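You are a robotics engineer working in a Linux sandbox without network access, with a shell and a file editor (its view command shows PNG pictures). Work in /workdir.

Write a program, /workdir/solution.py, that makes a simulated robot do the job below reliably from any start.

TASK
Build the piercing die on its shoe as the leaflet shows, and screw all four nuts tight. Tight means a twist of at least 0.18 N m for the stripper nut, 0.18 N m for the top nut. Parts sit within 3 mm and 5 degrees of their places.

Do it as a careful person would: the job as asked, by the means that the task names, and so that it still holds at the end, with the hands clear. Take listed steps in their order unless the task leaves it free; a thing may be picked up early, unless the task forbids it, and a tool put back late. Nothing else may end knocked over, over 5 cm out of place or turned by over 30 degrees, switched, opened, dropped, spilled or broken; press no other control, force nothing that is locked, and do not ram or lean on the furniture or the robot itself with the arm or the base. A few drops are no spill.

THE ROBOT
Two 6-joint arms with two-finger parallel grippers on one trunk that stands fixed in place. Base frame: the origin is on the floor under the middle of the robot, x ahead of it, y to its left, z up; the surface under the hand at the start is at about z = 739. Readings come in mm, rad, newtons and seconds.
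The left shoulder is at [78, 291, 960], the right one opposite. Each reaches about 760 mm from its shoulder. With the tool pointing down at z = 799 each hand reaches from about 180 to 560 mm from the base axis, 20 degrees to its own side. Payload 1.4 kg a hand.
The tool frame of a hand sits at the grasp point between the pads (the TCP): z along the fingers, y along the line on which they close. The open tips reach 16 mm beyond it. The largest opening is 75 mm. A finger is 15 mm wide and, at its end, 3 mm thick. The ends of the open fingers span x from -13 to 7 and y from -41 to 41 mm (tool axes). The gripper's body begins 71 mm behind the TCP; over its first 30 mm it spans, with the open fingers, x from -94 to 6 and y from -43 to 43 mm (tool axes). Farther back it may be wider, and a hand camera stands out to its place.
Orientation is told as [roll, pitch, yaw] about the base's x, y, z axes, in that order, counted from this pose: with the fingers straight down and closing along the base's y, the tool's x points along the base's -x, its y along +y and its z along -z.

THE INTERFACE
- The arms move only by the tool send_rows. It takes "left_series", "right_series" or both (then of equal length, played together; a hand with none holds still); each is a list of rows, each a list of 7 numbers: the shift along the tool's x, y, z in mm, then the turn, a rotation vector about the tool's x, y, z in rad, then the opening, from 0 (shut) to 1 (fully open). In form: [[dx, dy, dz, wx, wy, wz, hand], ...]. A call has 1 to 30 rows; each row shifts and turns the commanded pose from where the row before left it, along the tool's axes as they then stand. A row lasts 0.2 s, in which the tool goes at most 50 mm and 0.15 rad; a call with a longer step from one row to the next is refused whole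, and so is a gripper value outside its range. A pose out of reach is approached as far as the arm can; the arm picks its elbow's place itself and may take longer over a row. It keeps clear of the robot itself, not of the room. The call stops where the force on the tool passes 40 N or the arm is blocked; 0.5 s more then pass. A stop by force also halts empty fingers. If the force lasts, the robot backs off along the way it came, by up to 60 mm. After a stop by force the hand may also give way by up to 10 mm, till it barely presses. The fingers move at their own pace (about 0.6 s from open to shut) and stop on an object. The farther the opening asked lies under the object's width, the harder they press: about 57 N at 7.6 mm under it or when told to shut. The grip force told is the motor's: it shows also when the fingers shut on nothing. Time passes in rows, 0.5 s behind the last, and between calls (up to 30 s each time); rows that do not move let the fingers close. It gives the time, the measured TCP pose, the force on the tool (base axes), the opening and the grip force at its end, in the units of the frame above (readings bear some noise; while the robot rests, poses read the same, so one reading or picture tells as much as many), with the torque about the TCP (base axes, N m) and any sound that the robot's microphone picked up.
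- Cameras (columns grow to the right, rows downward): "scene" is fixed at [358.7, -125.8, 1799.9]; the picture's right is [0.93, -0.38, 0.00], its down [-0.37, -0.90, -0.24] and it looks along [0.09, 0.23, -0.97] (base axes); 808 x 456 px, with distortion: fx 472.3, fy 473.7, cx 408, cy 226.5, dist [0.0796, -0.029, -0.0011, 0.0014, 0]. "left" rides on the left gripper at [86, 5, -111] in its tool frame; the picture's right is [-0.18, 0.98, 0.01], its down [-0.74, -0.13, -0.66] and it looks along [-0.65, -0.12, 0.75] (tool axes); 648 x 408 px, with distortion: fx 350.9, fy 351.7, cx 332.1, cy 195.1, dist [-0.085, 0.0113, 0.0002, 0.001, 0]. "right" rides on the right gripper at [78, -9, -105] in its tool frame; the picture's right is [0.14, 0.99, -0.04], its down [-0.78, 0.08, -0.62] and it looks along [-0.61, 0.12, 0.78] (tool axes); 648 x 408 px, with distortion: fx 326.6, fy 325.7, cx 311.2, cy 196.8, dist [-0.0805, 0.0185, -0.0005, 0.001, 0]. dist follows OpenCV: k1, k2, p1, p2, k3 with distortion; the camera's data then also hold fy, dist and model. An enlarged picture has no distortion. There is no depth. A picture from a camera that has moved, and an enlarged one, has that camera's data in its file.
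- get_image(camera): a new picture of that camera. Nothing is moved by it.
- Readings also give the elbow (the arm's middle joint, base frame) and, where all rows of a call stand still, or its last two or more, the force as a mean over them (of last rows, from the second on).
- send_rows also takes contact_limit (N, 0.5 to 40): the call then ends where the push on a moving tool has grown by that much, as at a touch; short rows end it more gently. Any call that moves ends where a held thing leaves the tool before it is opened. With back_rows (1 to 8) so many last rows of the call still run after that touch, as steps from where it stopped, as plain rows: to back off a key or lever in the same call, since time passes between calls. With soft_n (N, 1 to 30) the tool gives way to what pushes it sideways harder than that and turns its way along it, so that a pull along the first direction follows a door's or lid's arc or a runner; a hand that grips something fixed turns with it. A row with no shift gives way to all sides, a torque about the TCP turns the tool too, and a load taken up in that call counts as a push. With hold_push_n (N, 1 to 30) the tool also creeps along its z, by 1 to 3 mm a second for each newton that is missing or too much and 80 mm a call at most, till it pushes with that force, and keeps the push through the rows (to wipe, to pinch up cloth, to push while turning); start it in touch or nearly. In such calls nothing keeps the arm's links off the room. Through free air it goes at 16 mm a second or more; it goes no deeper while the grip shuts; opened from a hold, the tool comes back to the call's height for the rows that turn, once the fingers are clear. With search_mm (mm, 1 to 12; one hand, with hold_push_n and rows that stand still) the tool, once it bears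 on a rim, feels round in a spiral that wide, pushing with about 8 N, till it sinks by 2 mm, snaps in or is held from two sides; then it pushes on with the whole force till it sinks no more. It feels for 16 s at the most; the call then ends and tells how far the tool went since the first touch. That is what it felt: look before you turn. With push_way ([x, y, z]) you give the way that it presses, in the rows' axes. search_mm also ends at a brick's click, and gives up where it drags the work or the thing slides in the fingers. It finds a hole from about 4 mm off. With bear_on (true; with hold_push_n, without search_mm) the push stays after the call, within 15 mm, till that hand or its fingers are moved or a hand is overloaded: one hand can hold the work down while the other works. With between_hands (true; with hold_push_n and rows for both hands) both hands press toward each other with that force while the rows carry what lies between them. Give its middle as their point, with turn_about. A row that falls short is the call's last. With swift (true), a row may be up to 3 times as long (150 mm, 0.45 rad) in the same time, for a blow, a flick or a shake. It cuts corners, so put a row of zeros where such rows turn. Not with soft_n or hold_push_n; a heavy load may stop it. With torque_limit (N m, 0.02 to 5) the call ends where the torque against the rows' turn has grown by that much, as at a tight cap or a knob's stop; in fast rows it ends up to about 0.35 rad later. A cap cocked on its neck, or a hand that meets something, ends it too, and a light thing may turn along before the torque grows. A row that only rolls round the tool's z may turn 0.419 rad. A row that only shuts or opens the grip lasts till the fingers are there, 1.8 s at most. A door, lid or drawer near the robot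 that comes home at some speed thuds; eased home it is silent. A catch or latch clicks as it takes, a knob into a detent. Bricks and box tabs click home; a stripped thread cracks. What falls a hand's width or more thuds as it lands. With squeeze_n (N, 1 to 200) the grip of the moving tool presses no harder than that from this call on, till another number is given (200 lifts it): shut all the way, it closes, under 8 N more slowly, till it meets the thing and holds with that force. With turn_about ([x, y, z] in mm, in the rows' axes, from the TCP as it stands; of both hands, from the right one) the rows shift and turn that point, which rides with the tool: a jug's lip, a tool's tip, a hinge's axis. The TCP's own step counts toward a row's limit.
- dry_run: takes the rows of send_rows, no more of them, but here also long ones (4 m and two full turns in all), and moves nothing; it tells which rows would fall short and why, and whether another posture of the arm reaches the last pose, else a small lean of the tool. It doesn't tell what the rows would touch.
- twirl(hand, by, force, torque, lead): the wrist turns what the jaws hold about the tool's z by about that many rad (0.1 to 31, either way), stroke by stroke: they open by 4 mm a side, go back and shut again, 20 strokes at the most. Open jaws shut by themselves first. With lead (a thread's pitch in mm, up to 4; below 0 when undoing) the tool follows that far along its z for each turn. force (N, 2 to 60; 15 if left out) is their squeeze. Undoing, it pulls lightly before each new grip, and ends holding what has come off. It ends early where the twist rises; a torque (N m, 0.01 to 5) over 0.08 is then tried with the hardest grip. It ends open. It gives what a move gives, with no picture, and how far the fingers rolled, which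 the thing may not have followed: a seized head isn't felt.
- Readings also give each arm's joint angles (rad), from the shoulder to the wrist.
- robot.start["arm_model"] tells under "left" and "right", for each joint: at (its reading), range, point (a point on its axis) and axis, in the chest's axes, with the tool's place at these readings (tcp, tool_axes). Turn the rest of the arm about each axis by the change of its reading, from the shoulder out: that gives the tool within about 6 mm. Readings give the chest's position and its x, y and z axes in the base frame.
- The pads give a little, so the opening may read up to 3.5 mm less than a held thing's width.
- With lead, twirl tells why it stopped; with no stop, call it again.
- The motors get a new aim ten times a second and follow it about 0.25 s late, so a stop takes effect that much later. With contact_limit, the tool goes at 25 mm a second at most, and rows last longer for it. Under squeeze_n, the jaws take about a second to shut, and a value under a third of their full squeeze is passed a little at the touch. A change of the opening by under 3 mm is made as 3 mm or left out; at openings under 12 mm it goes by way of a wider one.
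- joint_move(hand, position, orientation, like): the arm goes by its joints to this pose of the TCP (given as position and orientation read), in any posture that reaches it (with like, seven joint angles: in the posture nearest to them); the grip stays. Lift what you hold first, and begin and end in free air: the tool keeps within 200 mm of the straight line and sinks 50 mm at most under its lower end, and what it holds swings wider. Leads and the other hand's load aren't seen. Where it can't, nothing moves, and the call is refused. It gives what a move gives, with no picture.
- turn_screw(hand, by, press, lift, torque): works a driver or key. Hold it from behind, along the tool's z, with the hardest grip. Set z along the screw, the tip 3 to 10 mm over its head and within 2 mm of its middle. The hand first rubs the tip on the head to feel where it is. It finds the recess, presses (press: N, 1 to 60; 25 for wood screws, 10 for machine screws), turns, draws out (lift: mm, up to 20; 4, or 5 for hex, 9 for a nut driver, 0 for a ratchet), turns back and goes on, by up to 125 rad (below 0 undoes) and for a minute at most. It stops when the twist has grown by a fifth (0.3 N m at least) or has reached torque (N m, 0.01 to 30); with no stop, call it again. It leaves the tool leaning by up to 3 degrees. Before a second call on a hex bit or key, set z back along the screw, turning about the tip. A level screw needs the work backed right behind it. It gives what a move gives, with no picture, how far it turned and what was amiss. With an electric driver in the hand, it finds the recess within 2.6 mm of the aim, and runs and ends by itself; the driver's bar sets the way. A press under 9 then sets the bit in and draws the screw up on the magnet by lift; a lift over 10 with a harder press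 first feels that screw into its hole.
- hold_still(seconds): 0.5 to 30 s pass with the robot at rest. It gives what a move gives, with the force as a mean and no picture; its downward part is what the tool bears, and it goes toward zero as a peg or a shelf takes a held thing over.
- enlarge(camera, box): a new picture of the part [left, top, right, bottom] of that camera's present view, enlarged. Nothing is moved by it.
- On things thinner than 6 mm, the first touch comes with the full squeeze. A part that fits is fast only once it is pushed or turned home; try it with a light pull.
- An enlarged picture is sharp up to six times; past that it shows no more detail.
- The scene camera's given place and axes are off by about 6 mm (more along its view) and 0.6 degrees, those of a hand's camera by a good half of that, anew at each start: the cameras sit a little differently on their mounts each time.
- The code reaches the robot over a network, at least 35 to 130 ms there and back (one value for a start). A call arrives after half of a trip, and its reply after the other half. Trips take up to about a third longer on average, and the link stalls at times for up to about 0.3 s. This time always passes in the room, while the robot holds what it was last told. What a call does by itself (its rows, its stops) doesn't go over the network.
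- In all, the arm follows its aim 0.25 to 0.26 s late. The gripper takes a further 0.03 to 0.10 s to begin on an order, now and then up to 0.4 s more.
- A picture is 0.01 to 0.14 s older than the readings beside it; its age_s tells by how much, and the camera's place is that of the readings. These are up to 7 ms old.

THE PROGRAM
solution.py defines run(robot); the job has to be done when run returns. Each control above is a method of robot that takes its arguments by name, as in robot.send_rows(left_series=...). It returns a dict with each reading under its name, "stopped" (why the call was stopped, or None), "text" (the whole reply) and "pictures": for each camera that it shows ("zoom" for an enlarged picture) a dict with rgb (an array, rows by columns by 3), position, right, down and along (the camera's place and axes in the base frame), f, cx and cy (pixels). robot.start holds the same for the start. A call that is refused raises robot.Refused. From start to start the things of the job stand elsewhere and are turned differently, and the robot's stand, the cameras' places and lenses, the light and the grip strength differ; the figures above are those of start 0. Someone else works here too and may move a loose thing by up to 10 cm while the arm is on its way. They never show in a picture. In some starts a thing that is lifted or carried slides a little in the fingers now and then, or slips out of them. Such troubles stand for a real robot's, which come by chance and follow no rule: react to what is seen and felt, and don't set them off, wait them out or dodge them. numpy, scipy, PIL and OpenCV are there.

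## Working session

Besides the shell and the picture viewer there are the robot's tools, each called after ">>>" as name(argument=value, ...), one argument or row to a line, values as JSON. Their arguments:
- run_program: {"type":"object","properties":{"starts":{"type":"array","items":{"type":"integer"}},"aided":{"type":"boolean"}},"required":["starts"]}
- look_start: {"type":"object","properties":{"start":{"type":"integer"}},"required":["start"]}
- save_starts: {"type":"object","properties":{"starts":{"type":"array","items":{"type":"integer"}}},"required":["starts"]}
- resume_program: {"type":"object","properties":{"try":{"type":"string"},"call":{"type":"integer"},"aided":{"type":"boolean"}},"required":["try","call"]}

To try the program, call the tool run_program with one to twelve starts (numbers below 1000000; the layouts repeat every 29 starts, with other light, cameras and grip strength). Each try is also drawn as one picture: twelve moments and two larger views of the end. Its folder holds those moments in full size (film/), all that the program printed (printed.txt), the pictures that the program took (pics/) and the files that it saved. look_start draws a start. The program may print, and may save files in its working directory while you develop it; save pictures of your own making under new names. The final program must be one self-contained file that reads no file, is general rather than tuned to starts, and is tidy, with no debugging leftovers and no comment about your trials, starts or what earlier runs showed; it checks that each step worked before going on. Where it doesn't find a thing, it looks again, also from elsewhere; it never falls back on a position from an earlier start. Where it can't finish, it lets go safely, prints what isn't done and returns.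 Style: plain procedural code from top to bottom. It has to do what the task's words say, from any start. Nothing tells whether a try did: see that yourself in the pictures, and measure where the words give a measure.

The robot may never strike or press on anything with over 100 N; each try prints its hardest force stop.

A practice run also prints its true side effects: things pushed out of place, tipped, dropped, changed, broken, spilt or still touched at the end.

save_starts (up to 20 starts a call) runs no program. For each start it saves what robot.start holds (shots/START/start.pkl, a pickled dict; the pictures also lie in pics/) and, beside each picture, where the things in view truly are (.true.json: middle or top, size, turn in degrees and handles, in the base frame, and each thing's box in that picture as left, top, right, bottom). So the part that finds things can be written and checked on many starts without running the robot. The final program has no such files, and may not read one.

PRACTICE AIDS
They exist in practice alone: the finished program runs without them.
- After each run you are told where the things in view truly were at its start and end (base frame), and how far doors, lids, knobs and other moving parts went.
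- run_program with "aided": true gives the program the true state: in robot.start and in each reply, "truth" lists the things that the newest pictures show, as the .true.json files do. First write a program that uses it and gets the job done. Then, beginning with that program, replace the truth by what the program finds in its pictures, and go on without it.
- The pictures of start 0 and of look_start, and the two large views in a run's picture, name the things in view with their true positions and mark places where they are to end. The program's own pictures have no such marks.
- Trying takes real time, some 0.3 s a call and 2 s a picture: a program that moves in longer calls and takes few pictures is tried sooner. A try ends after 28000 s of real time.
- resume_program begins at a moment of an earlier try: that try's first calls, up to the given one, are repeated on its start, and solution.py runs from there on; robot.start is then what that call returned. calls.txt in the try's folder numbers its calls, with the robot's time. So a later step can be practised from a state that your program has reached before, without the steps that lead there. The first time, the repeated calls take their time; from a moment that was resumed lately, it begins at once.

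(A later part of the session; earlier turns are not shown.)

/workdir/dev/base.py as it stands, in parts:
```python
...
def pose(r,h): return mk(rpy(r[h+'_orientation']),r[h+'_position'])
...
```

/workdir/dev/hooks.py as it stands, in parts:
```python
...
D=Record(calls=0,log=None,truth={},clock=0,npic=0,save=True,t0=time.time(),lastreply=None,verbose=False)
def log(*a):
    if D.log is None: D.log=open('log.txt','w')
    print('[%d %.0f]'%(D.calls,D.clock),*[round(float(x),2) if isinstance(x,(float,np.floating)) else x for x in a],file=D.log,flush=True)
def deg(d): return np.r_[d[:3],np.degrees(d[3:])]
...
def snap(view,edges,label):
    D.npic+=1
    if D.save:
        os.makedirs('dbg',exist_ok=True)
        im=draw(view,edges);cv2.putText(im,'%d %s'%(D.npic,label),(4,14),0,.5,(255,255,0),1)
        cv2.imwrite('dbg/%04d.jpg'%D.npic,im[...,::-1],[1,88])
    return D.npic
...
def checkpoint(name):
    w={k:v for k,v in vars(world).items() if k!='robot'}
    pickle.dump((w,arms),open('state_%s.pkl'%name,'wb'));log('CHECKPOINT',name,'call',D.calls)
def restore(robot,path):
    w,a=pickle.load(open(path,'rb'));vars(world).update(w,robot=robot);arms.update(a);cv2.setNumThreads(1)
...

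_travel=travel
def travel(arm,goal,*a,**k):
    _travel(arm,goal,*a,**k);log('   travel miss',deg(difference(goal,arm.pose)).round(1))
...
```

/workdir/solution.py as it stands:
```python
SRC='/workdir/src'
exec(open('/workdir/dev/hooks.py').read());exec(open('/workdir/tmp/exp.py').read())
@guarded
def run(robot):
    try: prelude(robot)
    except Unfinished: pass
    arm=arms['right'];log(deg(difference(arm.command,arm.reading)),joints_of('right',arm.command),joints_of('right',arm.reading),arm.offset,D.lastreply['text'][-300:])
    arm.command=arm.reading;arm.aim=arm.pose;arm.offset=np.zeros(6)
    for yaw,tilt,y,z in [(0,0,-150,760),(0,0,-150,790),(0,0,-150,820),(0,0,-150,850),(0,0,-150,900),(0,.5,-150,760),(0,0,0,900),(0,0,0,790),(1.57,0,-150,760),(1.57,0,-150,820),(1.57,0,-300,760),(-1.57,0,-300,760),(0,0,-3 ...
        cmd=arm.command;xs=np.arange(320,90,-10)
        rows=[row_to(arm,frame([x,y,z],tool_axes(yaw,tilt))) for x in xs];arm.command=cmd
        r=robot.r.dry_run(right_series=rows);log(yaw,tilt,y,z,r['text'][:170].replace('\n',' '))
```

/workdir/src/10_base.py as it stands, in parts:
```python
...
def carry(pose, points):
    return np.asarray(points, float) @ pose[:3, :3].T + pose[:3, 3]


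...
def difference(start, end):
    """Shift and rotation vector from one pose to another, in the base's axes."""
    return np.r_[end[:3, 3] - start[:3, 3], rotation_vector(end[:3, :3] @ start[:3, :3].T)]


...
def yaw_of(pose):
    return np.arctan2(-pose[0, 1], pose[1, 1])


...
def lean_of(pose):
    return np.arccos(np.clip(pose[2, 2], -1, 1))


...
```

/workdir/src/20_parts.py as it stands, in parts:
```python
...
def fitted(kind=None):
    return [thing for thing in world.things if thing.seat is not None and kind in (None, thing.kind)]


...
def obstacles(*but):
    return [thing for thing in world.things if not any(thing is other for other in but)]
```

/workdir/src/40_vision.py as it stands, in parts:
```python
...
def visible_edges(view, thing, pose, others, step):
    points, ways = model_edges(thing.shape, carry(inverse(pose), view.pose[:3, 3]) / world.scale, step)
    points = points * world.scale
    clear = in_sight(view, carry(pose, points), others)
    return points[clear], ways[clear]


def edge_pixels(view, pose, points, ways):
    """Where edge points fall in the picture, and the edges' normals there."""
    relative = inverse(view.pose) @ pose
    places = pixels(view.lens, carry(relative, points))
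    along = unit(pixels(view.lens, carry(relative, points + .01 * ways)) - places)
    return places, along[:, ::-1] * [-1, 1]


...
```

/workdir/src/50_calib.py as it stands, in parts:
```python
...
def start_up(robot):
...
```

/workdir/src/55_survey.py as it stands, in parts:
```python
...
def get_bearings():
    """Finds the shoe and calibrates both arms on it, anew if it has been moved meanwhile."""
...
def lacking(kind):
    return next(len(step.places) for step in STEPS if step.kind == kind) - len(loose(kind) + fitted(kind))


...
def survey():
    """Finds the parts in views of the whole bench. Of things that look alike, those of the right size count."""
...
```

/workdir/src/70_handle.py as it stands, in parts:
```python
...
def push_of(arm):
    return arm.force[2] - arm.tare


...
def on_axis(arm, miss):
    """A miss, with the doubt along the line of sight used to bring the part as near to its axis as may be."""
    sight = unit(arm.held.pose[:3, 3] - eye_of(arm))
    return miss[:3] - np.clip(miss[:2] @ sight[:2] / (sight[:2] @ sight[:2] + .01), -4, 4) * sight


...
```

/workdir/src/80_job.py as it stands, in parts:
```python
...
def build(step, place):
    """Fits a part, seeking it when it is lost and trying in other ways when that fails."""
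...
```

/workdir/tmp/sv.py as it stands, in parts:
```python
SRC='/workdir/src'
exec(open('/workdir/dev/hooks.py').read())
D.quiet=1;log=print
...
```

```bash
cd /workdir && python3 - <<'E'
s=open('dev/hooks.py').read()
i=s.index('\n_travel=travel')
s=s[:i]+'''
def wrap(name,after=None,before=None,quiet=False):
    inner=globals()[name]
    def f(*a,**k):
        if before: before(*a,**k)
        n=D.calls;t=time.process_time();D.quiet=getattr(D,'quiet',0)+quiet
        try: r=inner(*a,**k)
        except (Missing,Unfinished) as e:
            if not hasattr(e,'told'):
                e.told=1;tb=traceback.extract_tb(e.__traceback__)[-1]
                log('RAISE',name,type(e).__name__,getattr(e.args[0],'kind',e.args[0]),'at',tb.name,tb.lineno)
            raise
        finally: D.quiet-=quiet
        D.n=D.calls-n;D.cpu=time.process_time()-t
        if after: after(r,*a,**k)
        return r
    globals()[name]=f
def show(view,thing,label):
    p,w=visible_edges(view,thing,thing.pose,obstacles(thing),2.)
    return snap(view,edge_pixels(view,thing.pose,p,w)[0] if len(p) else [],label)
def brief(t): return '%s(%.0f,%.0f,%.1f y%.0f l%.0f)'%(t.kind,*t.pose[:2,3],t.pose[2,3]-world.table,np.degrees(yaw_of(t.pose)),np.degrees(lean_of(t.pose)))
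def tool(p): return '(%.0f,%.0f,%.0f y%.0f t%.0f)'%(*p[:3,3],np.degrees(yaw_of(p)),np.degrees(np.pi-lean_of(p)))
def _keep(v,*a,**k): D.view=v
wrap('look_at',_keep)
wrap('travel',lambda r,arm,goal:log('   travel',arm.hand,tool(goal),'miss',deg(difference(goal,arm.pose)).round(1)))
wrap('steer',lambda r,arm,goal,*a,**k:log('   steer',D.n,deg(difference(goal,arm.pose)).round(1)))
wrap('match_die',lambda r,view,base:log('match_die',r,brief(base),show(view,base,'match'),'cpu',D.cpu),quiet=True)
wrap('candidates',lambda r,views,kind,*a,**k:log('cand',kind,' '.join('%s w%.0f s%.3f'%(brief(t)[len(t.kind):],t.worth,t.size) for t in r[:5]),'cpu',D.cpu),quiet=True)
wrap('lying_about',lambda r,view,kind,*a:log('lying',[brief(t) for t in r],show(view,r[0],'lying') if r else snap(view,[],'none')))
wrap('height_on_axis',lambda r,arm,thing,*a:log('   height',r,show(D.view,thing,'height %.1f'%r)),quiet=True)
wrap('calibrate',lambda r,arm:log('CALIB',arm.hand,r,len(world.sightings),'off',np.degrees(arm.offset),'mount',deg(arm.mount_error),'k %.4f'%world.scale,'table',world.table,brief(world.shoe)))
wrap('survey',lambda r:(log('SURVEY',[brief(t) for t in world.things],'lacking',[s.kind for s in STEPS if lacking(s.kind)]),checkpoint('survey')))
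wrap('seek',lambda r,kind,lost:log('SEEK found',brief(world.things[-1])),lambda kind,lost:log('SEEK',kind,lost and brief(lost)))
wrap('find_die',None,lambda base,arm=None:log('FIND_DIE',base.kind))
wrap('grip_part',lambda r,g:log('  gripped',g.arm.opening,'of',g.width,brief(g.thing)),
     lambda g:log('GRIP',brief(g.thing),g.arm.hand,'cost',g.cost,'take',tool(g.thing.pose@g.frame),'give',tool(g.goal@g.frame)))
wrap('miss_of',lambda r,arm,base,seat:log('  miss',deg(r).round(1),'axis',on_axis(arm,r).round(1),'push',push_of(arm)))
wrap('set_down',lambda r,arm,goal:log('  set down'),lambda arm,goal:log('SET_DOWN',goal[:3,3]))
wrap('insert',lambda r,*a:log('  inserted'))
wrap('start_nut',lambda r,*a:log('  nut started'))
wrap('stroke',lambda r,arm,nut,sweep,squeeze,pace:log('  stroke',sweep,squeeze,'twist %.3f'%r,'F',arm.force))
wrap('screw_down',lambda r,*a:log('  tight'))
wrap('inspect')
wrap('choose_grasp')
wrap('fit_part',lambda r,step,place:log('DONE',step.kind,place,'wall %.0f'%(time.time()-D.t0)),lambda step,place:log('FIT',step.kind,place))
wrap('build',lambda r,step,place:checkpoint('%d'%len(fitted())))
job=run
def carry_on(robot,path,until=None):
    restore(robot,path)
    for step in STEPS:
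        base=fitted(step.base)[0]
        for place in sorted(step.places,key=lambda x:-carry(base.pose,[x,0,0])[0])[len(fitted(step.kind)):]:
            if until and len(fitted())>=until: return
            build(step,place)
'''
open('dev/hooks.py','w').write(s)
E
cat > dev/build.py <<'E'
import glob,re
parts=[open(f).read().strip('\n') for f in sorted(glob.glob('/workdir/src/*.py'))]
open('/workdir/solution.py','w').write('\n\n\n'.join(parts)+'\n')
print(len(open('/workdir/solution.py').read().splitlines()),'lines')
E
cat tmp/d1.py tmp/sv.py tmp/reach4.py; python3 -m pyflakes --version
```

```text
exec(open('/workdir/tmp/sv.py').read())
for d in DIRS[int(sys.argv[1])::2]:
    S=load(d);T=[t for t in world.things];world.things=[world.shoe];t0=time.process_time();o=[];z=[]
    for st in STEPS:
        k={'guide pillar':'pillar rack','headed punch':'punch rack'}.get(st.kind,st.kind)
        perch={'stripper plate':16}.get(st.kind,0)
        C=candidates(S['views'],k,[(0,world.table+perch)])
        o.append(st.kind[:1]+st.kind.split()[1][:3]+' '+' '.join('%d/%d'%(t.worth,min(length((u.pose-t.pose)[:2,3]) for u in T if u.kind in t.kind)) for t in C[:len(st.places)+1-('rack' in k)]))
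        if 0 and k in('stripper nut','die button','top nut'): z+=[k[:3]]+[(100*np.array(t.sizes)-100).round().astype(int) for t in C[:3]]
    print(d[-7:],' | '.join(o),round(time.process_time()-t0),flush=True)
SRC='/workdir/src'
exec(open('/workdir/dev/hooks.py').read())
D.quiet=1;log=print
def load(d):
    restore(None,d+'/state_cal.pkl');S=pickle.load(open(d+'/survey.pkl','rb'))
    for t in world.things: t.shape=SHAPES[t.kind]
    return S
DIRS=sorted(os.path.dirname(f) for f in glob.glob('/workdir/runs/*/survey.pkl'))
exec(open('/workdir/tmp/reach.py').read().split("if __name")[0])
for s in range(20):
    load(s);k=world.scale;out=[];t0=time.time()
    world.bench=([t.pose[:3,3] for t in world.things]@PRISM_FACES[:16].T).max(0)
    tl=lambda g:'%s%d:%.0f'%(g.arm.hand[0],round(np.degrees(np.arcsin(-g.frame[2,0]))),g.cost)
    for st in STEPS:
        for x in sorted(st.places,key=lambda x:-carry(world.shoe.pose,[x,0,0])[0]):
            base=world.shoe.pose@frame([0,0,0 if st.base=='shoe' else 72*k]);goal=base@frame(np.array([x,0,st.home])*k)
            c=[t for t in world.things if t.kind==st.kind and t.seat is None]
            if not c: t=new_thing(st.kind,goal);t.seat=1;world.things.append(t);continue
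            sh=4*(st.kind=='headed punch');rise=(st.entry-st.home)*k+12-sh;gl=shifted(goal,sh*UP)
            G=[best_grasp(t,gl,rise) for t in c]
            i=int(np.argmin([g.cost if g else 1e9 for g in G]));g=G[i];t=c[i]
            o=st.kind.split()[0][:1]+st.kind.split()[1][:2]+'='+(tl(g) if g else 'NONE')
            if g and st.kind=='die button': o+='@%d'%round(np.degrees(wrapped(yaw_of(inverse(base)@g.goal@g.frame),np.pi)))
            if not g or g.cost>9: r=best_relay(t,gl,rise);o+='>R'+(tl(r) if r else 'NONE')
            if not g or g.cost>8: out.append(o)
            t.pose=goal;t.seat=1
    print(s,' '.join(out),'%.0fs'%(time.time()-t0))
python3.13: No module named pyflakes
```

```bash
cd /workdir && (python3 tmp/d1.py 0 > tmp/d1_0.txt 2>&1 & python3 tmp/d1.py 1 > tmp/d1_1.txt 2>&1; wait); grep -i "spring\|start" tmp/d1_0.txt tmp/d1_1.txt | cut -c1-250 | head -40; head -c 1500 tmp/d1_0.txt
```

```text
tmp/d1_0.txt:cand die spring (495,432,-0.2 y-0 l1) w31 s1.000 (391,128,-0.2 y-0 l1) w23 s1.000 cpu 2.904653712
tmp/d1_0.txt:_start0 dbut 79/3 44/5 | sgui 63/6 48/4 | spla 147/1 8/20 | snut 50/223 44/5 0/733 | gpil 50/6 0/261 | dspr 31/9 23/6 | ppla 162/3 | hpun 53/1 | bpla 33/8 | tnut 45/8 37/181 20
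tmp/d1_0.txt:cand die spring (516,242,-0.1 y0 l2) w64 s1.000 (337,-139,-0.1 y0 l1) w22 s1.000 cpu 2.7957373349999983
tmp/d1_0.txt:start17 dbut 70/3 53/5 | sgui 110/6 65/2 0/23 | spla 74/2 4/23 | snut 83/454 23/12 | gpil 35/8 2/290 | dspr 64/5 21/5 | ppla 169/4 5/115 | hpun 46/0 6/283 | bpla 85/7 | tnut 58/7 58/165 20
tmp/d1_0.txt:cand die spring (406,-98,-0.1 y-0 l3) w81 s1.000 (707,299,-0.3 y-0 l5) w45 s1.000 cpu 3.3878806239999975
tmp/d1_0.txt:_start3 dbut 84/3 36/3 | sgui 47/1 9/11 | spla 97/1 | snut 53/157 34/5 | gpil 96/6 3/178 | dspr 81/0 44/2 | ppla 208/2 | hpun 61/2 | bpla 125/4 | tnut 45/2 42/279 0/878 20
tmp/d1_0.txt:cand die spring (581,11,-0.2 y0 l1) w220 s1.000 (334,110,-0.1 y0 l3) w43 s1.000 (569,2,-0.0 y0 l2) w1 s1.000 cpu 3.494372335999998
tmp/d1_0.txt:_start8 dbut 57/4 48/6 | sgui 68/5 39/3 | spla 123/4 1/25 | snut 65/674 15/6 4/927 | gpil 47/7 | dspr 220/2 42/3 1/17 | ppla 137/4 7/496 | hpun 98/3 2/14 | bpla 99/3 | tnut 86/323 18/8 21
tmp/d1_1.txt:cand die spring (385,-299,-0.0 y0 l2) w20 s1.000 (677,258,-0.0 y-0 l1) w5 s1.000 (696,258,-0.0 y-0 l0) w2 s1.000 cpu 2.776225298
tmp/d1_1.txt:_start1 dbut 57/5 53/7 | sgui 84/5 28/8 | spla 60/7 | snut 47/196 29/5 | gpil 120/4 6/329 | dspr 20/7 5/13 2/4 | ppla 230/4 2/473 | hpun 101/5 6/326 | bpla 111/8 | tnut 75/7 38/606 19
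tmp/d1_1.txt:cand die spring (491,-205,-0.2 y0 l4) w76 s1.000 (555,-119,-0.1 y0 l4) w46 s1.000 cpu 2.820102832
tmp/d1_1.txt:_start2 dbut 48/7 45/1 | sgui 71/5 43/6 | spla 103/4 3/27 | snut 33/149 17/4 | gpil 14/8 | dspr 76/1 45/2 | ppla 166/1 | hpun 15/5 | bpla 21/7 | tnut 17/251 15/6 20
tmp/d1_1.txt:cand die spring (568,395,-0.1 y-0 l1) w86 s1.000 (493,-33,-0.2 y-0 l1) w76 s1.000 cpu 2.9558867510000013
tmp/d1_1.txt:_start5 dbut 67/4 43/4 | sgui 73/4 24/4 | spla 126/7 7/26 | snut 41/7 34/4 1/479 | gpil 107/1 | dspr 86/3 76/5 | ppla 216/2 | hpun 70/2 3/18 | bpla 94/4 | tnut 25/428 14/5 19
tmp/d1_1.txt:cand die spring (450,68,-0.2 y0 l3) w41 s1.000 (591,-257,-0.1 y0 l1) w24 s1.000 cpu 3.478895988000005
tmp/d1_1.txt:_start9 dbut 44/9 26/2 | sgui 68/3 57/2 | spla 83/6 | snut 57/7 39/141 10/634 | gpil 109/2 | dspr 40/2 24/4 | ppla 243/1 | hpun 20/10 1/5 | bpla 122/3 | tnut 56/3 43/80 0/438 17
cand die button (584,3,-0.1 y-0 l0) w79 s0.966 (422,-252,-0.1 y-0 l0) w44 s0.981 cpu 0.742591392
cand strip guide (456,232,-0.4 y110 l1) w64 s1.000 (425,35,-0.4 y150 l1) w49 s1.000 cpu 4.639082358
cand stripper plate (518,-86,15.7 y3 l0) w147 s1.000 (502,-97,15.4 y5 l3) w8 s1.000 cpu 1.615006772
cand stripper nut (544,212,-0.1 y-0 l0) w50 s0.976 (343,103,-0.0 y0 l0) w45 s0.968 (550,-602,-0.0 y-0 l1) w1 s0.962 cpu 0.4788777890000002
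cand pillar rack (661,369,-0.3 y103 l1) w50 s1.000 (514,83,-0.0 y84 l1) w1 s1.000 cpu 2.1347053010000003
cand die spring (495,432,-0.2 y-0 l1) w31 s1.000 (391,128,-0.2 y-0 l1) w23 s1.000 cpu 2.904653712
cand punch plate (632,140,-0.7 y122 l0) w162 s1.000 cpu 2.8290858990000007
cand punch rack (663,-132,-0.8 y121 l0) w53 s1.000 cpu 2.5186019349999995
cand backing plate (510,331,-0.4 y66 l1) w34 s1.000 cpu 1.3763567290000012
cand top nut (358,-59,-0.2 y-0 l1) w45 s1.000 (430,116,-0.1 y0 l1) w38 s1.000 cpu 0.5254986929999994
_start0 dbut 79/3 44/5 | sgui 63/6 48/4 | spla 147/1 8/20 | snut 50/223 44/5 0/733 | gpil 50/6 0/261 | dspr 31/9 23/6 | ppla 162/3 | hpun 53/1 | bpla 33/8 | tnut 45/8 37/181 20
cand die button (535,-126,-0.0 y0 l0) w70 s0.961 (344,121,-0.1 y0 l1) w54 s0.988 cpu 0.6369116099999985
cand strip guide (425,214,-0.3 y24 l1) w110 s1.000 (518,-247,-0.6 y0 l2) w66 s1.000 (416,232,-0.1 y25 l1) w1 s1.000 cpu 4.53749212
cand stripper plate (422,-215,15.5 y173 l1) w75 s1.000 (402,-215,16.0 y173 l2) w4 s1.000 cpu 1.5679146850000016
cand strippe
```

```bash
cd /workdir && cat > dev/lint.py <<'E'
import ast,builtins,glob,symtable,re
src='\n'.join(open(f).read() for f in sorted(glob.glob('/workdir/src/*.py')))
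t=symtable.symtable(src,'s','exec');G={s.get_name() for s in t.get_symbols() if s.is_assigned() or s.is_imported() or s.is_namespace()}
used=set()
def walk(t):
    for s in t.get_symbols():
        if s.is_global() and s.is_referenced():
            used.add(s.get_name())
            if s.get_name() not in G and not hasattr(builtins,s.get_name()): print('undefined',t.get_name(),s.get_name())
        if t.get_type()=='function' and s.is_local() and not s.is_referenced() and s.get_name() not in('_','.0'):
            def free(t): return any(s.get_name() in c.get_identifiers() or free(c) for c in t.get_children())
            if not free(t): print('unused local',t.get_name(),s.get_name())
        if t.get_type()=='function' and s.is_local() and s.get_name() in G: print('shadows',t.get_name(),s.get_name())
    for c in t.get_children(): walk(c)
walk(t);print('unused globals',G-used)
E
python3 dev/lint.py
cat > solution.py <<'E'
SRC='/workdir/src'
exec(open('/workdir/dev/hooks.py').read())
@guarded
def run(robot):
    start_up(robot);get_bearings();survey()
    carry_on(robot,'state_survey.pkl',6)
E
```

```text
shadows rod x
shadows rod y
shadows hole_pair x
shadows new_thing kind
unused local box_corners wide
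shadows box_corners x
shadows box_corners y
unused local fitted kind
shadows fitted kind
unused local loose kind
shadows loose kind
unused local obstacles but
shadows joints_of x
shadows joints_of y
shadows joints_of swing
shadows kinematics swing
shadows kinematics level
shadows paced places
shadows paced a
shadows within_reach _
shadows travel _
unused local free_path height
unused local hand_points opening
shadows hand_points a
shadows hand_points x
shadows hand_points y
unused local body_points wide
shadows body_points _
unused local body_points top
shadows body_points x
shadows body_points y
shadows beside x
shadows beside y
shadows sample places
shadows look places
shadows outline x
shadows outline y
shadows solid_hull x
shadows solid_hull y
unused local solid_hull chamfer
shadows model_edges x
shadows model_edges y
shadows in_sight places
shadows edge_pixels places
shadows crossings places
shadows fit_edges places
shadows genexpr a
shadows search_picture places
shadows solve_calibration _
unused local finger_edges opening
unused local finger_edges side
shadows finger_edges _
shadows finger_edges x
shadows sight_fingers y
unused local lambda pose
shadows genexpr _
shadows match_face level
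shadows match_post level
shadows match_post places
shadows has_colour places
shadows candidates kind
shadows candidates level
unused local bench_places xs
shadows bench_places y
shadows bench_places x
shadows move_die base
shadows match_die base
shadows find_die base
shadows shoe_in_scene places
shadows shoe_in_scene x
shadows shoe_in_scene y
shadows lacking kind
unused local level_under place
shadows take_note kind
shadows take_note x
shadows survey kind
shadows survey places
shadows lambda entry
shadows lying_about kind
unused local lying_about place
shadows lying_about x
shadows lying_about y
shadows lying_about level
shadows seek kind
unused local grasp_frames x
shadows grasp_frames x
unused local grasp_frames y
shadows grasp_frames y
unused local grasp_frames height
shadows grasp_frames _
unused local clockwise_room costs
unused local free_spots wide
unused local free_spots corner
shadows free_spots places
shadows free_spots x
shadows free_spots y
shadows best_relay _
shadows ease _
shadows set_down _
shadows sight_die base
shadows reach_die base
shadows reach_die _
shadows approach base
shadows approach entry
shadows miss_of base
shadows push_home base
unused local push_home push
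shadows push_home push
shadows push_home _
shadows insert base
shadows insert entry
shadows insert push
shadows height_on_axis base
unused local height_on_axis view
shadows inspect base
shadows inspect entry
unused local swing sink
unused local swing axis
shadows start_nut base
shadows start_nut entry
shadows start_nut push
shadows start_nut _
shadows screw_down base
shadows screw_down entry
shadows screw_down _
shadows choose_grasp kind
shadows choose_grasp _
shadows fit_part base
shadows fit_part home
shadows fit_part entry
shadows build _
shadows run base
shadows lambda x
unused globals {'_', 'run'}
```

>>> run_program(
  starts=[1,12,19,3],
  aided=true,
)

```text
start 1: the program ran to its end; ended at 1551 s after 1321 calls; force stops 0; side effects: none; picture: runs/032_start1/film.png
truly, at the start (base frame, mm): die shoe middle [478.0, 29.0, 772.0], turned -98.0 degrees; stripper plate middle [359.0, 146.0, 767.0], turned 123.0 degrees; punch plate middle [610.0, 1.0, 765.0], turned -74.0 degrees; backing plate middle [418.0, -158.0, 758.0], turned -121.0 degrees; die button middle [349.0, 251.0, 756.0], turned 77.0 degrees; strip guide middle [688.0, -301.0, 753.0], turned -91.0 degrees; guide pillar middle [470.0, 257.0, 803.0], turned 179.0 degrees; die spring middle [686.0, 268.0, 773.0], turned 18.0 degrees; headed punch middle [550.0, -126.0, 786.0], turned 175.0 degrees; die button middle [532.0, -271.0, 756.0], turned -31.0 degrees; strip guide middle [348.0, -11.0, 753.0], turned -64.0 degrees; guide pillar middle [458.0, 203.0, 803.0], turned -19.0 degrees; die spring middle [400.0, -292.0, 773.0], turned -80.0 degrees; headed punch middle [551.0, -177.0, 786.0], turned 142.0 degrees; stripper nut middle [279.0, 129.0, 755.0], turned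 -143.0 degrees; top nut middle [489.0, -244.0, 755.0], turned 142.0 degrees
truly, at the end (base frame, mm): die shoe middle [454.0, 45.0, 772.0], turned -102.0 degrees; stripper plate middle [454.0, 45.0, 785.0], turned 78.0 degrees; punch plate middle [610.0, 1.0, 765.0], turned -74.0 degrees; backing plate middle [418.0, -158.0, 758.0], turned -121.0 degrees; die button middle [457.0, 57.0, 770.0], turned -157.0 degrees; strip guide middle [447.0, 9.0, 776.0], turned -101.0 degrees; guide pillar middle [470.0, 257.0, 803.0], turned 179.0 degrees; die spring middle [686.0, 268.0, 773.0], turned 18.0 degrees; headed punch middle [550.0, -126.0, 786.0], turned 175.0 degrees; die button middle [452.0, 33.0, 770.0], turned 164.0 degrees; strip guide middle [462.0, 81.0, 776.0], turned -102.0 degrees; guide pillar middle [458.0, 203.0, 803.0], turned -19.0 degrees; die spring middle [400.0, -292.0, 773.0], turned -80.0 degrees; headed punch middle [551.0, -177.0, 786.0], turned 142.0 degrees; stripper nut middle [279.0, 129.0, 755.0], turned -143.0 degrees; top nut middle [489.0, -244.0, 755.0], turned 142.0 degrees

start 12: the program ran to its end; ended at 951 s after 923 calls; force stops 0; side effects: none; picture: runs/032_start12/film.png
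truly, at the start (base frame, mm): die shoe middle [416.0, -55.0, 767.0], turned -80.0 degrees; stripper plate middle [594.0, -194.0, 760.0], turned -8.0 degrees; punch plate middle [662.0, -65.0, 759.0], turned -82.0 degrees; backing plate middle [580.0, -3.0, 751.0], turned 103.0 degrees; die button middle [401.0, 242.0, 749.0], turned 157.0 degrees; strip guide middle [399.0, 83.0, 747.0], turned 64.0 degrees; guide pillar middle [649.0, 188.0, 799.0], turned 138.0 degrees; die spring middle [420.0, 327.0, 768.0], turned 176.0 degrees; headed punch middle [639.0, -280.0, 781.0], turned -15.0 degrees; die button middle [476.0, 232.0, 749.0], turned -115.0 degrees; strip guide middle [441.0, -185.0, 747.0], turned 70.0 degrees; guide pillar middle [666.0, 133.0, 799.0], turned 145.0 degrees; die spring middle [554.0, -316.0, 768.0], turned -132.0 degrees; headed punch middle [650.0, -333.0, 781.0], turned -115.0 degrees; stripper nut middle [457.0, -231.0, 748.0], turned 144.0 degrees; top nut middle [645.0, 61.0, 748.0], turned 138.0 degrees
truly, at the end (base frame, mm): die shoe middle [415.0, -56.0, 767.0], turned -81.0 degrees; stripper plate middle [415.0, -56.0, 780.0], turned 99.0 degrees; punch plate middle [662.0, -65.0, 759.0], turned -82.0 degrees; backing plate middle [580.0, -3.0, 751.0], turned 103.0 degrees; die button middle [417.0, -69.0, 764.0], turned 154.0 degrees; strip guide middle [421.0, -95.0, 770.0], turned 99.0 degrees; guide pillar middle [649.0, 188.0, 799.0], turned 138.0 degrees; die spring middle [420.0, 327.0, 768.0], turned 176.0 degrees; headed punch middle [639.0, -280.0, 781.0], turned -15.0 degrees; die button middle [413.0, -44.0, 765.0], turned -100.0 degrees; strip guide middle [409.0, -18.0, 770.0], turned 99.0 degrees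; guide pillar middle [666.0, 133.0, 799.0], turned 145.0 degrees; die spring middle [554.0, -316.0, 768.0], turned -132.0 degrees; headed punch middle [650.0, -333.0, 781.0], turned -115.0 degrees; stripper nut middle [457.0, -231.0, 748.0], turned 144.0 degrees; top nut middle [645.0, 61.0, 748.0], turned 138.0 degrees

start 19: the program ran to its end; ended at 432 s after 349 calls; force stops 0; side effects: none; picture: runs/032_start19/film.png
truly, at the start (base frame, mm): die shoe middle [283.0, 177.0, 761.0], turned -28.0 degrees; stripper plate middle [411.0, 302.0, 757.0], turned -80.0 degrees; punch plate middle [472.0, 158.0, 754.0], turned -148.0 degrees; backing plate middle [319.0, -274.0, 748.0], turned 29.0 degrees; die button middle [350.0, 308.0, 746.0], turned -84.0 degrees; strip guide middle [364.0, -159.0, 743.0], turned 178.0 degrees; guide pillar middle [477.0, 365.0, 789.0], turned -69.0 degrees; die spring middle [222.0, 355.0, 762.0], turned -125.0 degrees; headed punch middle [481.0, -12.0, 774.0], turned -99.0 degrees; die button middle [470.0, 50.0, 746.0], turned -94.0 degrees; strip guide middle [568.0, 278.0, 743.0], turned -87.0 degrees; guide pillar middle [494.0, 317.0, 789.0], turned -167.0 degrees; die spring middle [433.0, -277.0, 762.0], turned -176.0 degrees; headed punch middle [491.0, -58.0, 774.0], turned 149.0 degrees; stripper nut middle [485.0, -225.0, 745.0], turned -44.0 degrees; top nut middle [202.0, 313.0, 745.0], turned 122.0 degrees
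truly, at the end (base frame, mm): die shoe middle [279.0, 172.0, 761.0], turned -23.0 degrees; stripper plate middle [279.0, 172.0, 773.0], turned -23.0 degrees; punch plate middle [472.0, 158.0, 754.0], turned -148.0 degrees; backing plate middle [319.0, -274.0, 748.0], turned 29.0 degrees; die button middle [290.0, 168.0, 759.0], turned -69.0 degrees; strip guide middle [248.0, 186.0, 764.0], turned 156.0 degrees; guide pillar middle [477.0, 365.0, 789.0], turned -69.0 degrees; die spring middle [222.0, 355.0, 762.0], turned -125.0 degrees; headed punch middle [481.0, -12.0, 774.0], turned -99.0 degrees; die button middle [269.0, 177.0, 759.0], turned 159.0 degrees; strip guide middle [311.0, 159.0, 764.0], turned 157.0 degrees; guide pillar middle [494.0, 317.0, 789.0], turned -167.0 degrees; die spring middle [433.0, -277.0, 762.0], turned -176.0 degrees; headed punch middle [491.0, -58.0, 774.0], turned 149.0 degrees; stripper nut middle [485.0, -225.0, 745.0], turned -44.0 degrees; top nut middle [202.0, 313.0, 745.0], turned 122.0 degrees

start 3: the program ran to its end; ended at 492 s after 393 calls; force stops 0; side effects: none; picture: runs/032_start3/film.png
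truly, at the start (base frame, mm): die shoe middle [490.0, 39.0, 767.0], turned 86.0 degrees; stripper plate middle [344.0, -201.0, 763.0], turned -71.0 degrees; punch plate middle [594.0, 9.0, 760.0], turned -105.0 degrees; backing plate middle [482.0, 255.0, 752.0], turned -85.0 degrees; die button middle [638.0, -67.0, 750.0], turned -170.0 degrees; strip guide middle [360.0, 68.0, 748.0], turned -47.0 degrees; guide pillar middle [628.0, 239.0, 798.0], turned -27.0 degrees; die spring middle [692.0, 315.0, 768.0], turned -149.0 degrees; headed punch middle [606.0, -170.0, 781.0], turned 49.0 degrees; die button middle [370.0, 287.0, 750.0], turned 123.0 degrees; strip guide middle [331.0, 343.0, 748.0], turned 77.0 degrees; guide pillar middle [628.0, 183.0, 798.0], turned 141.0 degrees; die spring middle [401.0, -90.0, 768.0], turned 1.0 degrees; headed punch middle [617.0, -221.0, 781.0], turned 43.0 degrees; stripper nut middle [374.0, 180.0, 749.0], turned -159.0 degrees; top nut middle [334.0, -279.0, 749.0], turned 76.0 degrees
truly, at the end (base frame, mm): die shoe middle [483.0, 78.0, 767.0], turned 87.0 degrees; stripper plate middle [484.0, 78.0, 780.0], turned -93.0 degrees; punch plate middle [594.0, 9.0, 760.0], turned -105.0 degrees; backing plate middle [482.0, 255.0, 752.0], turned -85.0 degrees; die button middle [483.0, 66.0, 765.0], turned -120.0 degrees; strip guide middle [486.0, 116.0, 771.0], turned -93.0 degrees; guide pillar middle [628.0, 239.0, 798.0], turned -27.0 degrees; die spring middle [692.0, 315.0, 768.0], turned -149.0 degrees; headed punch middle [606.0, -170.0, 781.0], turned 49.0 degrees; die button middle [484.0, 90.0, 765.0], turned -83.0 degrees; strip guide middle [481.0, 41.0, 771.0], turned -94.0 degrees; guide pillar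 middle [628.0, 183.0, 798.0], turned 141.0 degrees; die spring middle [401.0, -90.0, 768.0], turned 1.0 degrees; headed punch middle [617.0, -221.0, 781.0], turned 43.0 degrees; stripper nut middle [374.0, 180.0, 749.0], turned -159.0 degrees; top nut middle [334.0, -279.0, 749.0], turned 76.0 degrees
```

```bash
cd /workdir; for s in 1 12 19 3; do echo == $s; grep -E "CALIB|match_die|SURVEY|RAISE|DONE|SEEK|FIND_DIE|GRIP|end cpu|Trace|  ! " runs/032_start$s/log.txt | cut -c1-220 | head -60; done
```

```text
== 1
[3 5] match_die True shoe(481,19,0.0 y82 l0) 1 cpu 0.56
[36 49] CALIB left True 13 off [-0.   -0.13  0.79 -1.41  2.28 -0.38] mount [-6.72 -0.88  9.87  0.04 -0.04 -0.01] k 1.0211 table 742.75 shoe(485,36,0.0 y82 l0)
[69 94] CALIB right True 26 off [-0.64  1.52 -1.87  5.16 -1.49 -1.74] mount [ 6.32 -4.94  0.99 -0.11  0.1   0.21] k 1.0264 table 745.47 shoe(477,24,0.0 y81 l0)
[70 94] match_die True shoe(482,19,-6.5 y82 l0) 34 cpu 0.54
[137 192] SURVEY ['shoe(477,24,0.0 y81 l0)', 'die button(515,-280,-0.1 y-0 l0)', 'die button(347,250,-0.1 y0 l0)', 'stripper nut(306,-63,-0.1 y-0 l0)', 'headed punch(542,-133,7.2 y89 l0)', 'headed punch(541,-184,7.2 y89 
[137 192] GRIP die button(347,250,-0.1 y0 l0) left cost 1.75 take (347,251,772 y90 t0) give (478,36,786 y-139 t0)
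[172 263] DONE die button 12 wall 335
[172 263] GRIP die button(515,-280,-0.1 y-0 l0) right cost 2.81 take (513,-278,772 y-30 t20) give (473,10,788 y51 t20)
[411 515] RAISE insert Unfinished the die button does not go onto its place at insert 255
[421 532] GRIP die button(379,40,-1.3 y60 l0) left cost 3.51 take (379,40,771 y-110 t5) give (467,15,783 y61 t5)
[424 542] RAISE grip_part Missing die button at locate 61
[424 542] SEEK die button die button(379,40,-1.3 y60 l0)
[428 551] SEEK found die button(298,41,-0.1 y0 l0)
[428 551] GRIP die button(298,41,-0.1 y0 l0) right cost 4.26 take (300,40,772 y140 t20) give (467,12,783 y81 t20)
[618 750] RAISE insert Unfinished the die button does not go onto its place at insert 255
[626 764] GRIP die button(320,42,3.6 y-60 l0) right cost 6.11 take (320,40,775 y100 t20) give (462,17,783 y59 t20)
[857 1004] RAISE insert Unfinished the die button does not go onto its place at insert 255
[867 1021] GRIP die button(380,41,-1.2 y-60 l0) left cost 3.32 take (379,40,771 y40 t15) give (464,27,783 y-121 t15)
[898 1061] DONE die button -12 wall 1783
[898 1061] GRIP strip guide(341,-11,-0.4 y114 l0) left cost 1.3 take (341,-12,765 y-66 t0) give (481,71,790 y79 t0)
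[932 1102] RAISE travel Unfinished the left arm is held up on its way at travel 161
[932 1102] GRIP strip guide(478,70,21.5 y-101 l0) left cost 3.57 take (478,69,787 y-101 t0) give (478,70,787 y79 t0)
[945 1122] FIND_DIE shoe
[947 1126] match_die True shoe(464,46,-0.2 y84 l0) 644 cpu 0.39
[968 1152] DONE strip guide 36 wall 1912
[968 1152] GRIP strip guide(670,-310,-0.5 y86 l0) right cost 5.38 take (665,-310,764 y-4 t35) give (360,-6,765 y90 t35)
[990 1188] GRIP strip guide(360,-1,-1.9 y180 l0) left cost 1.8 take (359,-1,763 y-0 t15) give (460,12,789 y-96 t15)
[1028 1236] RAISE travel Unfinished the left arm is held up on its way at travel 161
[1028 1236] GRIP strip guide(460,8,22.7 y84 l0) left cost 4.61 take (460,9,788 y-96 t10) give (460,10,788 y-96 t10)
[1170 1359] RAISE insert Unfinished the strip guide does not go onto its place at insert 255
[1179 1374] GRIP strip guide(360,20,1.0 y90 l0) left cost 6.33 take (360,24,766 y-90 t25) give (460,13,787 y-96 t25)
[1211 1409] RAISE travel Unfinished the left arm is held up on its way at travel 161
[1211 1409] GRIP strip guide(459,8,22.0 y84 l0) right cost 5.54 take (459,5,787 y84 t20) give (459,6,787 y84 t20)
[1245 1452] RAISE travel Unfinished the right arm is held up on its way at travel 161
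[1245 1452] GRIP strip guide(453,15,20.2 y84 l1) left cost 5.15 take (453,15,785 y-96 t5) give (453,15,785 y-96 t5)
[1248 1460] RAISE grip_part Missing strip guide at locate 61
[1248 1460] SEEK strip guide strip guide(453,15,20.2 y84 l1)
[1252 1470] SEEK found strip guide(447,6,20.1 y75 l0)
[1252 1470] GRIP strip guide(447,6,20.1 y75 l0) left cost 4.46 take (448,10,785 y-105 t30) give (453,19,785 y-96 t30)
[1265 1487] FIND_DIE shoe
[1267 1490] match_die True shoe(453,40,-2.8 y77 l0) 804 cpu 0.4
[1285 1513]   ! send_rows stopped in row 9 (left hand): the held thing left the tool; the commanded pose is now the measured one {'stopped in row 9 (left hand)': 'the held thing left the tool; the commanded pose is now t
[1287 1513] DONE strip guide -36 wall 3018
[1287 1513] GRIP stripper plate(354,146,15.5 y122 l0) left cost 0.98 take (354,146,775 y-58 t5) give (453,40,794 y-103 t5)
[1321 1550] DONE stripper plate 0 wall 3099
[1321 1550] end cpu 111.09 wall 3099.35
== 12
[3 4] match_die True shoe(405,-45,0.0 y-79 l0) 1 cpu 0.57
[36 46] CALIB left True 13 off [ 0.    0.27  0.87 -0.64  0.64 -0.35] mount [ 1.04 -2.46 -1.04  0.23 -0.25  0.05] k 1.0735 table 735.26 shoe(416,-54,0.0 y-81 l0)
[69 86] CALIB right True 26 off [-2.08  0.59  0.84  4.25  0.37 -0.72] mount [ 2.08 -0.09  2.71  0.16  0.3   0.03] k 1.0747 table 737.43 shoe(404,-65,0.0 y-83 l0)
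[70 86] match_die True shoe(405,-45,1.6 y-79 l0) 34 cpu 0.54
[137 176] SURVEY ['shoe(404,-65,0.0 y-83 l0)', 'die button(469,222,-0.1 y-0 l0)', 'die button(395,234,-0.1 y0 l0)', 'stripper nut(434,-243,-0.1 y-0 l0)', 'guide pillar(640,172,7.8 y105 l0)', 'guide pillar(656,116,7.8 y10
[137 176] GRIP die button(395,234,-0.1 y0 l0) left cost 2.24 take (395,235,764 y60 t0) give (406,-77,779 y57 t0)
[168 239] DONE die button 12 wall 299
[168 239] GRIP die button(469,222,-0.1 y-0 l0) left cost 2.26 take (469,223,764 y-80 t10) give (401,-52,781 y-103 t10)
[339 383] RAISE insert Unfinished the die button does not go onto its place at insert 255
[350 401] GRIP die button(460,60,-3.2 y-0 l0) left cost 4.28 take (461,61,761 y-130 t15) give (399,-51,778 y-63 t15)
[576 609] RAISE insert Unfinished the die button does not go onto its place at insert 255
[586 626] GRIP die button(459,60,-1.7 y120 l0) right cost 4.47 take (458,57,763 y80 t20) give (400,-55,778 y77 t20)
[756 768] RAISE insert Unfinished the die button does not go onto its place at insert 255
[766 784] GRIP die button(462,42,-0.4 y60 l0) left cost 5.1 take (461,42,764 y-30 t10) give (398,-50,778 y-73 t10)
[811 830] DONE die button -12 wall 1491
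[811 830] GRIP strip guide(387,77,-0.5 y61 l0) right cost 1.48 take (386,76,757 y61 t15) give (409,-105,782 y97 t15)
[841 869]   ! send_rows stopped in row 6 (right hand): the held thing left the tool; the commanded pose is now the measured one {'stopped in row 6 (right hand)': 'the held thing left the tool; the commanded pose is now t
[843 869] DONE strip guide 36 wall 1535
[843 869] GRIP strip guide(420,-193,-0.3 y66 l0) right cost 1.87 take (419,-196,757 y66 t20) give (397,-28,782 y96 t20)
[879 904] DONE strip guide -36 wall 1596
[879 904] GRIP stripper plate(572,-207,16.6 y169 l0) right cost 1.43 take (569,-207,768 y-11 t20) give (400,-66,788 y96 t20)
[881 906] RAISE grip_part Missing stripper plate at locate 61
[881 906] SEEK stripper plate stripper plate(572,-207,16.6 y169 l0)
[885 911] SEEK found stripper plate(586,-213,13.3 y169 l0)
[885 911] GRIP stripper plate(586,-213,13.3 y169 l0) right cost 2.67 take (583,-213,770 y-11 t20) give (400,-66,793 y96 t20)
[923 950] DONE stripper plate 0 wall 1666
[923 950] end cpu 91.28 wall 1665.83
== 19
[3 6] match_die True shoe(287,173,0.0 y-28 l0) 1 cpu 0.5
[34 44] CALIB left True 12 off [-0.    0.16 -0.63 -1.78 -1.52  1.94] mount [ 0.54 -1.78  5.98 -0.09 -0.1   0.02] k 0.9412 table 738.6 shoe(292,171,0.0 y-28 l0)
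[67 86] CALIB right True 25 off [-2.6   0.55 -0.11  4.88 -1.11  2.57] mount [ 2.99 -1.55  0.13 -0.13 -0.17 -0.22] k 0.9442 table 739.85 shoe(290,167,0.0 y-30 l0)
[68 86] match_die True shoe(287,173,-0.8 y-28 l0) 33 cpu 0.51
[135 179] SURVEY ['shoe(290,167,0.0 y-30 l0)', 'die button(470,32,-0.1 y0 l0)', 'punch plate(477,142,-0.3 y29 l0)', 'stripper nut(392,-118,-0.1 y-0 l0)', 'stripper nut(466,-249,-0.0 y-0 l0)', 'die button(360,297,-0.1 y0 
[135 179] GRIP die button(360,297,-0.1 y0 l0) left cost 1.74 take (361,297,765 y-40 t0) give (300,161,779 y-30 t0)
[174 243] DONE die button 12 wall 326
[174 243] GRIP die button(470,32,-0.1 y0 l0) left cost 1.84 take (470,33,765 y70 t0) give (283,168,778 y-40 t0)
[207 278] DONE die button -12 wall 376
[207 278] GRIP strip guide(582,261,-0.2 y91 l0) left cost 4.19 take (582,262,759 y91 t0) give (323,148,779 y-30 t0)
[239 312] DONE strip guide 36 wall 421
[239 312] GRIP strip guide(357,-175,-0.2 y176 l0) right cost 5.94 take (359,-175,759 y-4 t5) give (265,182,779 y-30 t5)
[279 360] RAISE travel Unfinished the right arm is held up on its way at travel 161
[279 360] GRIP strip guide(257,185,19.2 y150 l1) left cost 4.11 take (258,184,778 y-30 t1) give (257,184,778 y-30 t0)
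[291 375] FIND_DIE shoe
[293 378] match_die True shoe(286,162,-1.4 y-26 l0) 107 cpu 0.41
[313 398] DONE strip guide -36 wall 557
[313 398] GRIP stripper plate(422,289,14.7 y98 l0) left cost 0.81 take (422,288,769 y-82 t0) give (290,158,785 y-26 t0)
[349 431] DONE stripper plate 0 wall 643
[349 431] end cpu 84.95 wall 642.78
== 3
[3 6] match_die True shoe(496,48,0.0 y86 l0) 1 cpu 0.53
[36 49] CALIB left True 13 off [ 0.    1.24  4.12 -9.84 -2.43  1.42] mount [0.02 0.75 3.27 0.36 0.03 0.09] k 1.0343 table 716.95 shoe(503,28,0.0 y84 l0)
[69 92] CALIB right True 26 off [-1.67  1.59  0.54 -0.89  0.04  3.05] mount [ 4.61 -3.95 -3.29  0.28  0.08 -0.09] k 1.0392 table 725.89 shoe(500,28,0.0 y84 l0)
[70 92] match_die True shoe(496,48,13.1 y86 l0) 34 cpu 0.51
[103 128] SURVEY ['shoe(500,28,0.0 y84 l0)', 'die button(644,-81,-0.1 y-0 l0)', 'stripper nut(384,172,-0.0 y0 l0)', 'die button(381,277,-0.0 y-0 l0)', 'headed punch(607,-186,8.7 y101 l0)', 'headed punch(617,-237,8.7 y101
[103 128] GRIP die button(381,277,-0.0 y-0 l0) left cost 2.24 take (381,278,752 y70 t0) give (500,40,767 y-136 t0)
[137 190] DONE die button 12 wall 218
[137 190] GRIP die button(644,-81,-0.1 y-0 l0) right cost 4.67 take (638,-84,752 y20 t40) give (498,11,765 y84 t40)
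[228 292]   ! send_rows stopped in row 7 (right hand): the held thing left the tool; the commanded pose is now the measured one {'stopped in row 7 (right hand)': 'the held thing left the tool; the commanded pose is now t
[230 294] FIND_DIE shoe
[232 296] match_die False shoe(490,27,-2.0 y84 l0) 154 cpu 0.38
[234 298] match_die True shoe(501,69,-2.0 y84 l0) 155 cpu 0.36
[235 298] RAISE height_on_axis Missing die button at height_on_axis 268
[236 298] RAISE height_on_axis Missing die button at height_on_axis 268
[236 298] SEEK die button die button(499,56,12.6 y64 l0)
[243 314] SEEK found die button(495,60,20.8 y-0 l12)
[243 314] GRIP die button(495,60,20.8 y-0 l12) right cost 5.53 take (498,51,771 y81 t45) give (499,50,764 y84 t40)
[287 362] DONE die button -12 wall 488
[287 362] GRIP strip guide(340,333,-0.4 y75 l0) left cost 1.22 take (340,334,745 y75 t0) give (499,104,769 y84 t0)
[290 369] RAISE grip_part Missing strip guide at locate 61
[290 369] SEEK strip guide strip guide(340,333,-0.4 y75 l0)
[294 376] SEEK found strip guide(317,250,-0.7 y79 l0)
[294 376] GRIP strip guide(370,61,-0.3 y130 l0) left cost 1.66 take (369,62,745 y-50 t15) give (499,104,769 y-96 t15)
[323 411]   ! send_rows stopped in row 9 (left hand): the held thing left the tool; the commanded pose is now the measured one {'stopped in row 9 (left hand)': 'the held thing left the tool; the commanded pose is now the
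[325 411] DONE strip guide 36 wall 543
[325 411] GRIP strip guide(317,250,-0.7 y79 l0) left cost 2.09 take (317,247,745 y79 t20) give (493,35,765 y-94 t20)
[357 453]   ! send_rows stopped in row 10 (left hand): the held thing left the tool; the commanded pose is now the measured one {'stopped in row 10 (left hand)': 'the held thing left the tool; the commanded pose is now t
[359 453] DONE strip guide -36 wall 606
[359 453] GRIP stripper plate(345,-207,16.4 y107 l0) left cost 2.3 take (344,-203,756 y-73 t30) give (496,73,772 y-95 t30)
[393 492] DONE stripper plate 0 wall 683
[393 492] end cpu 40.42 wall 682.7
```

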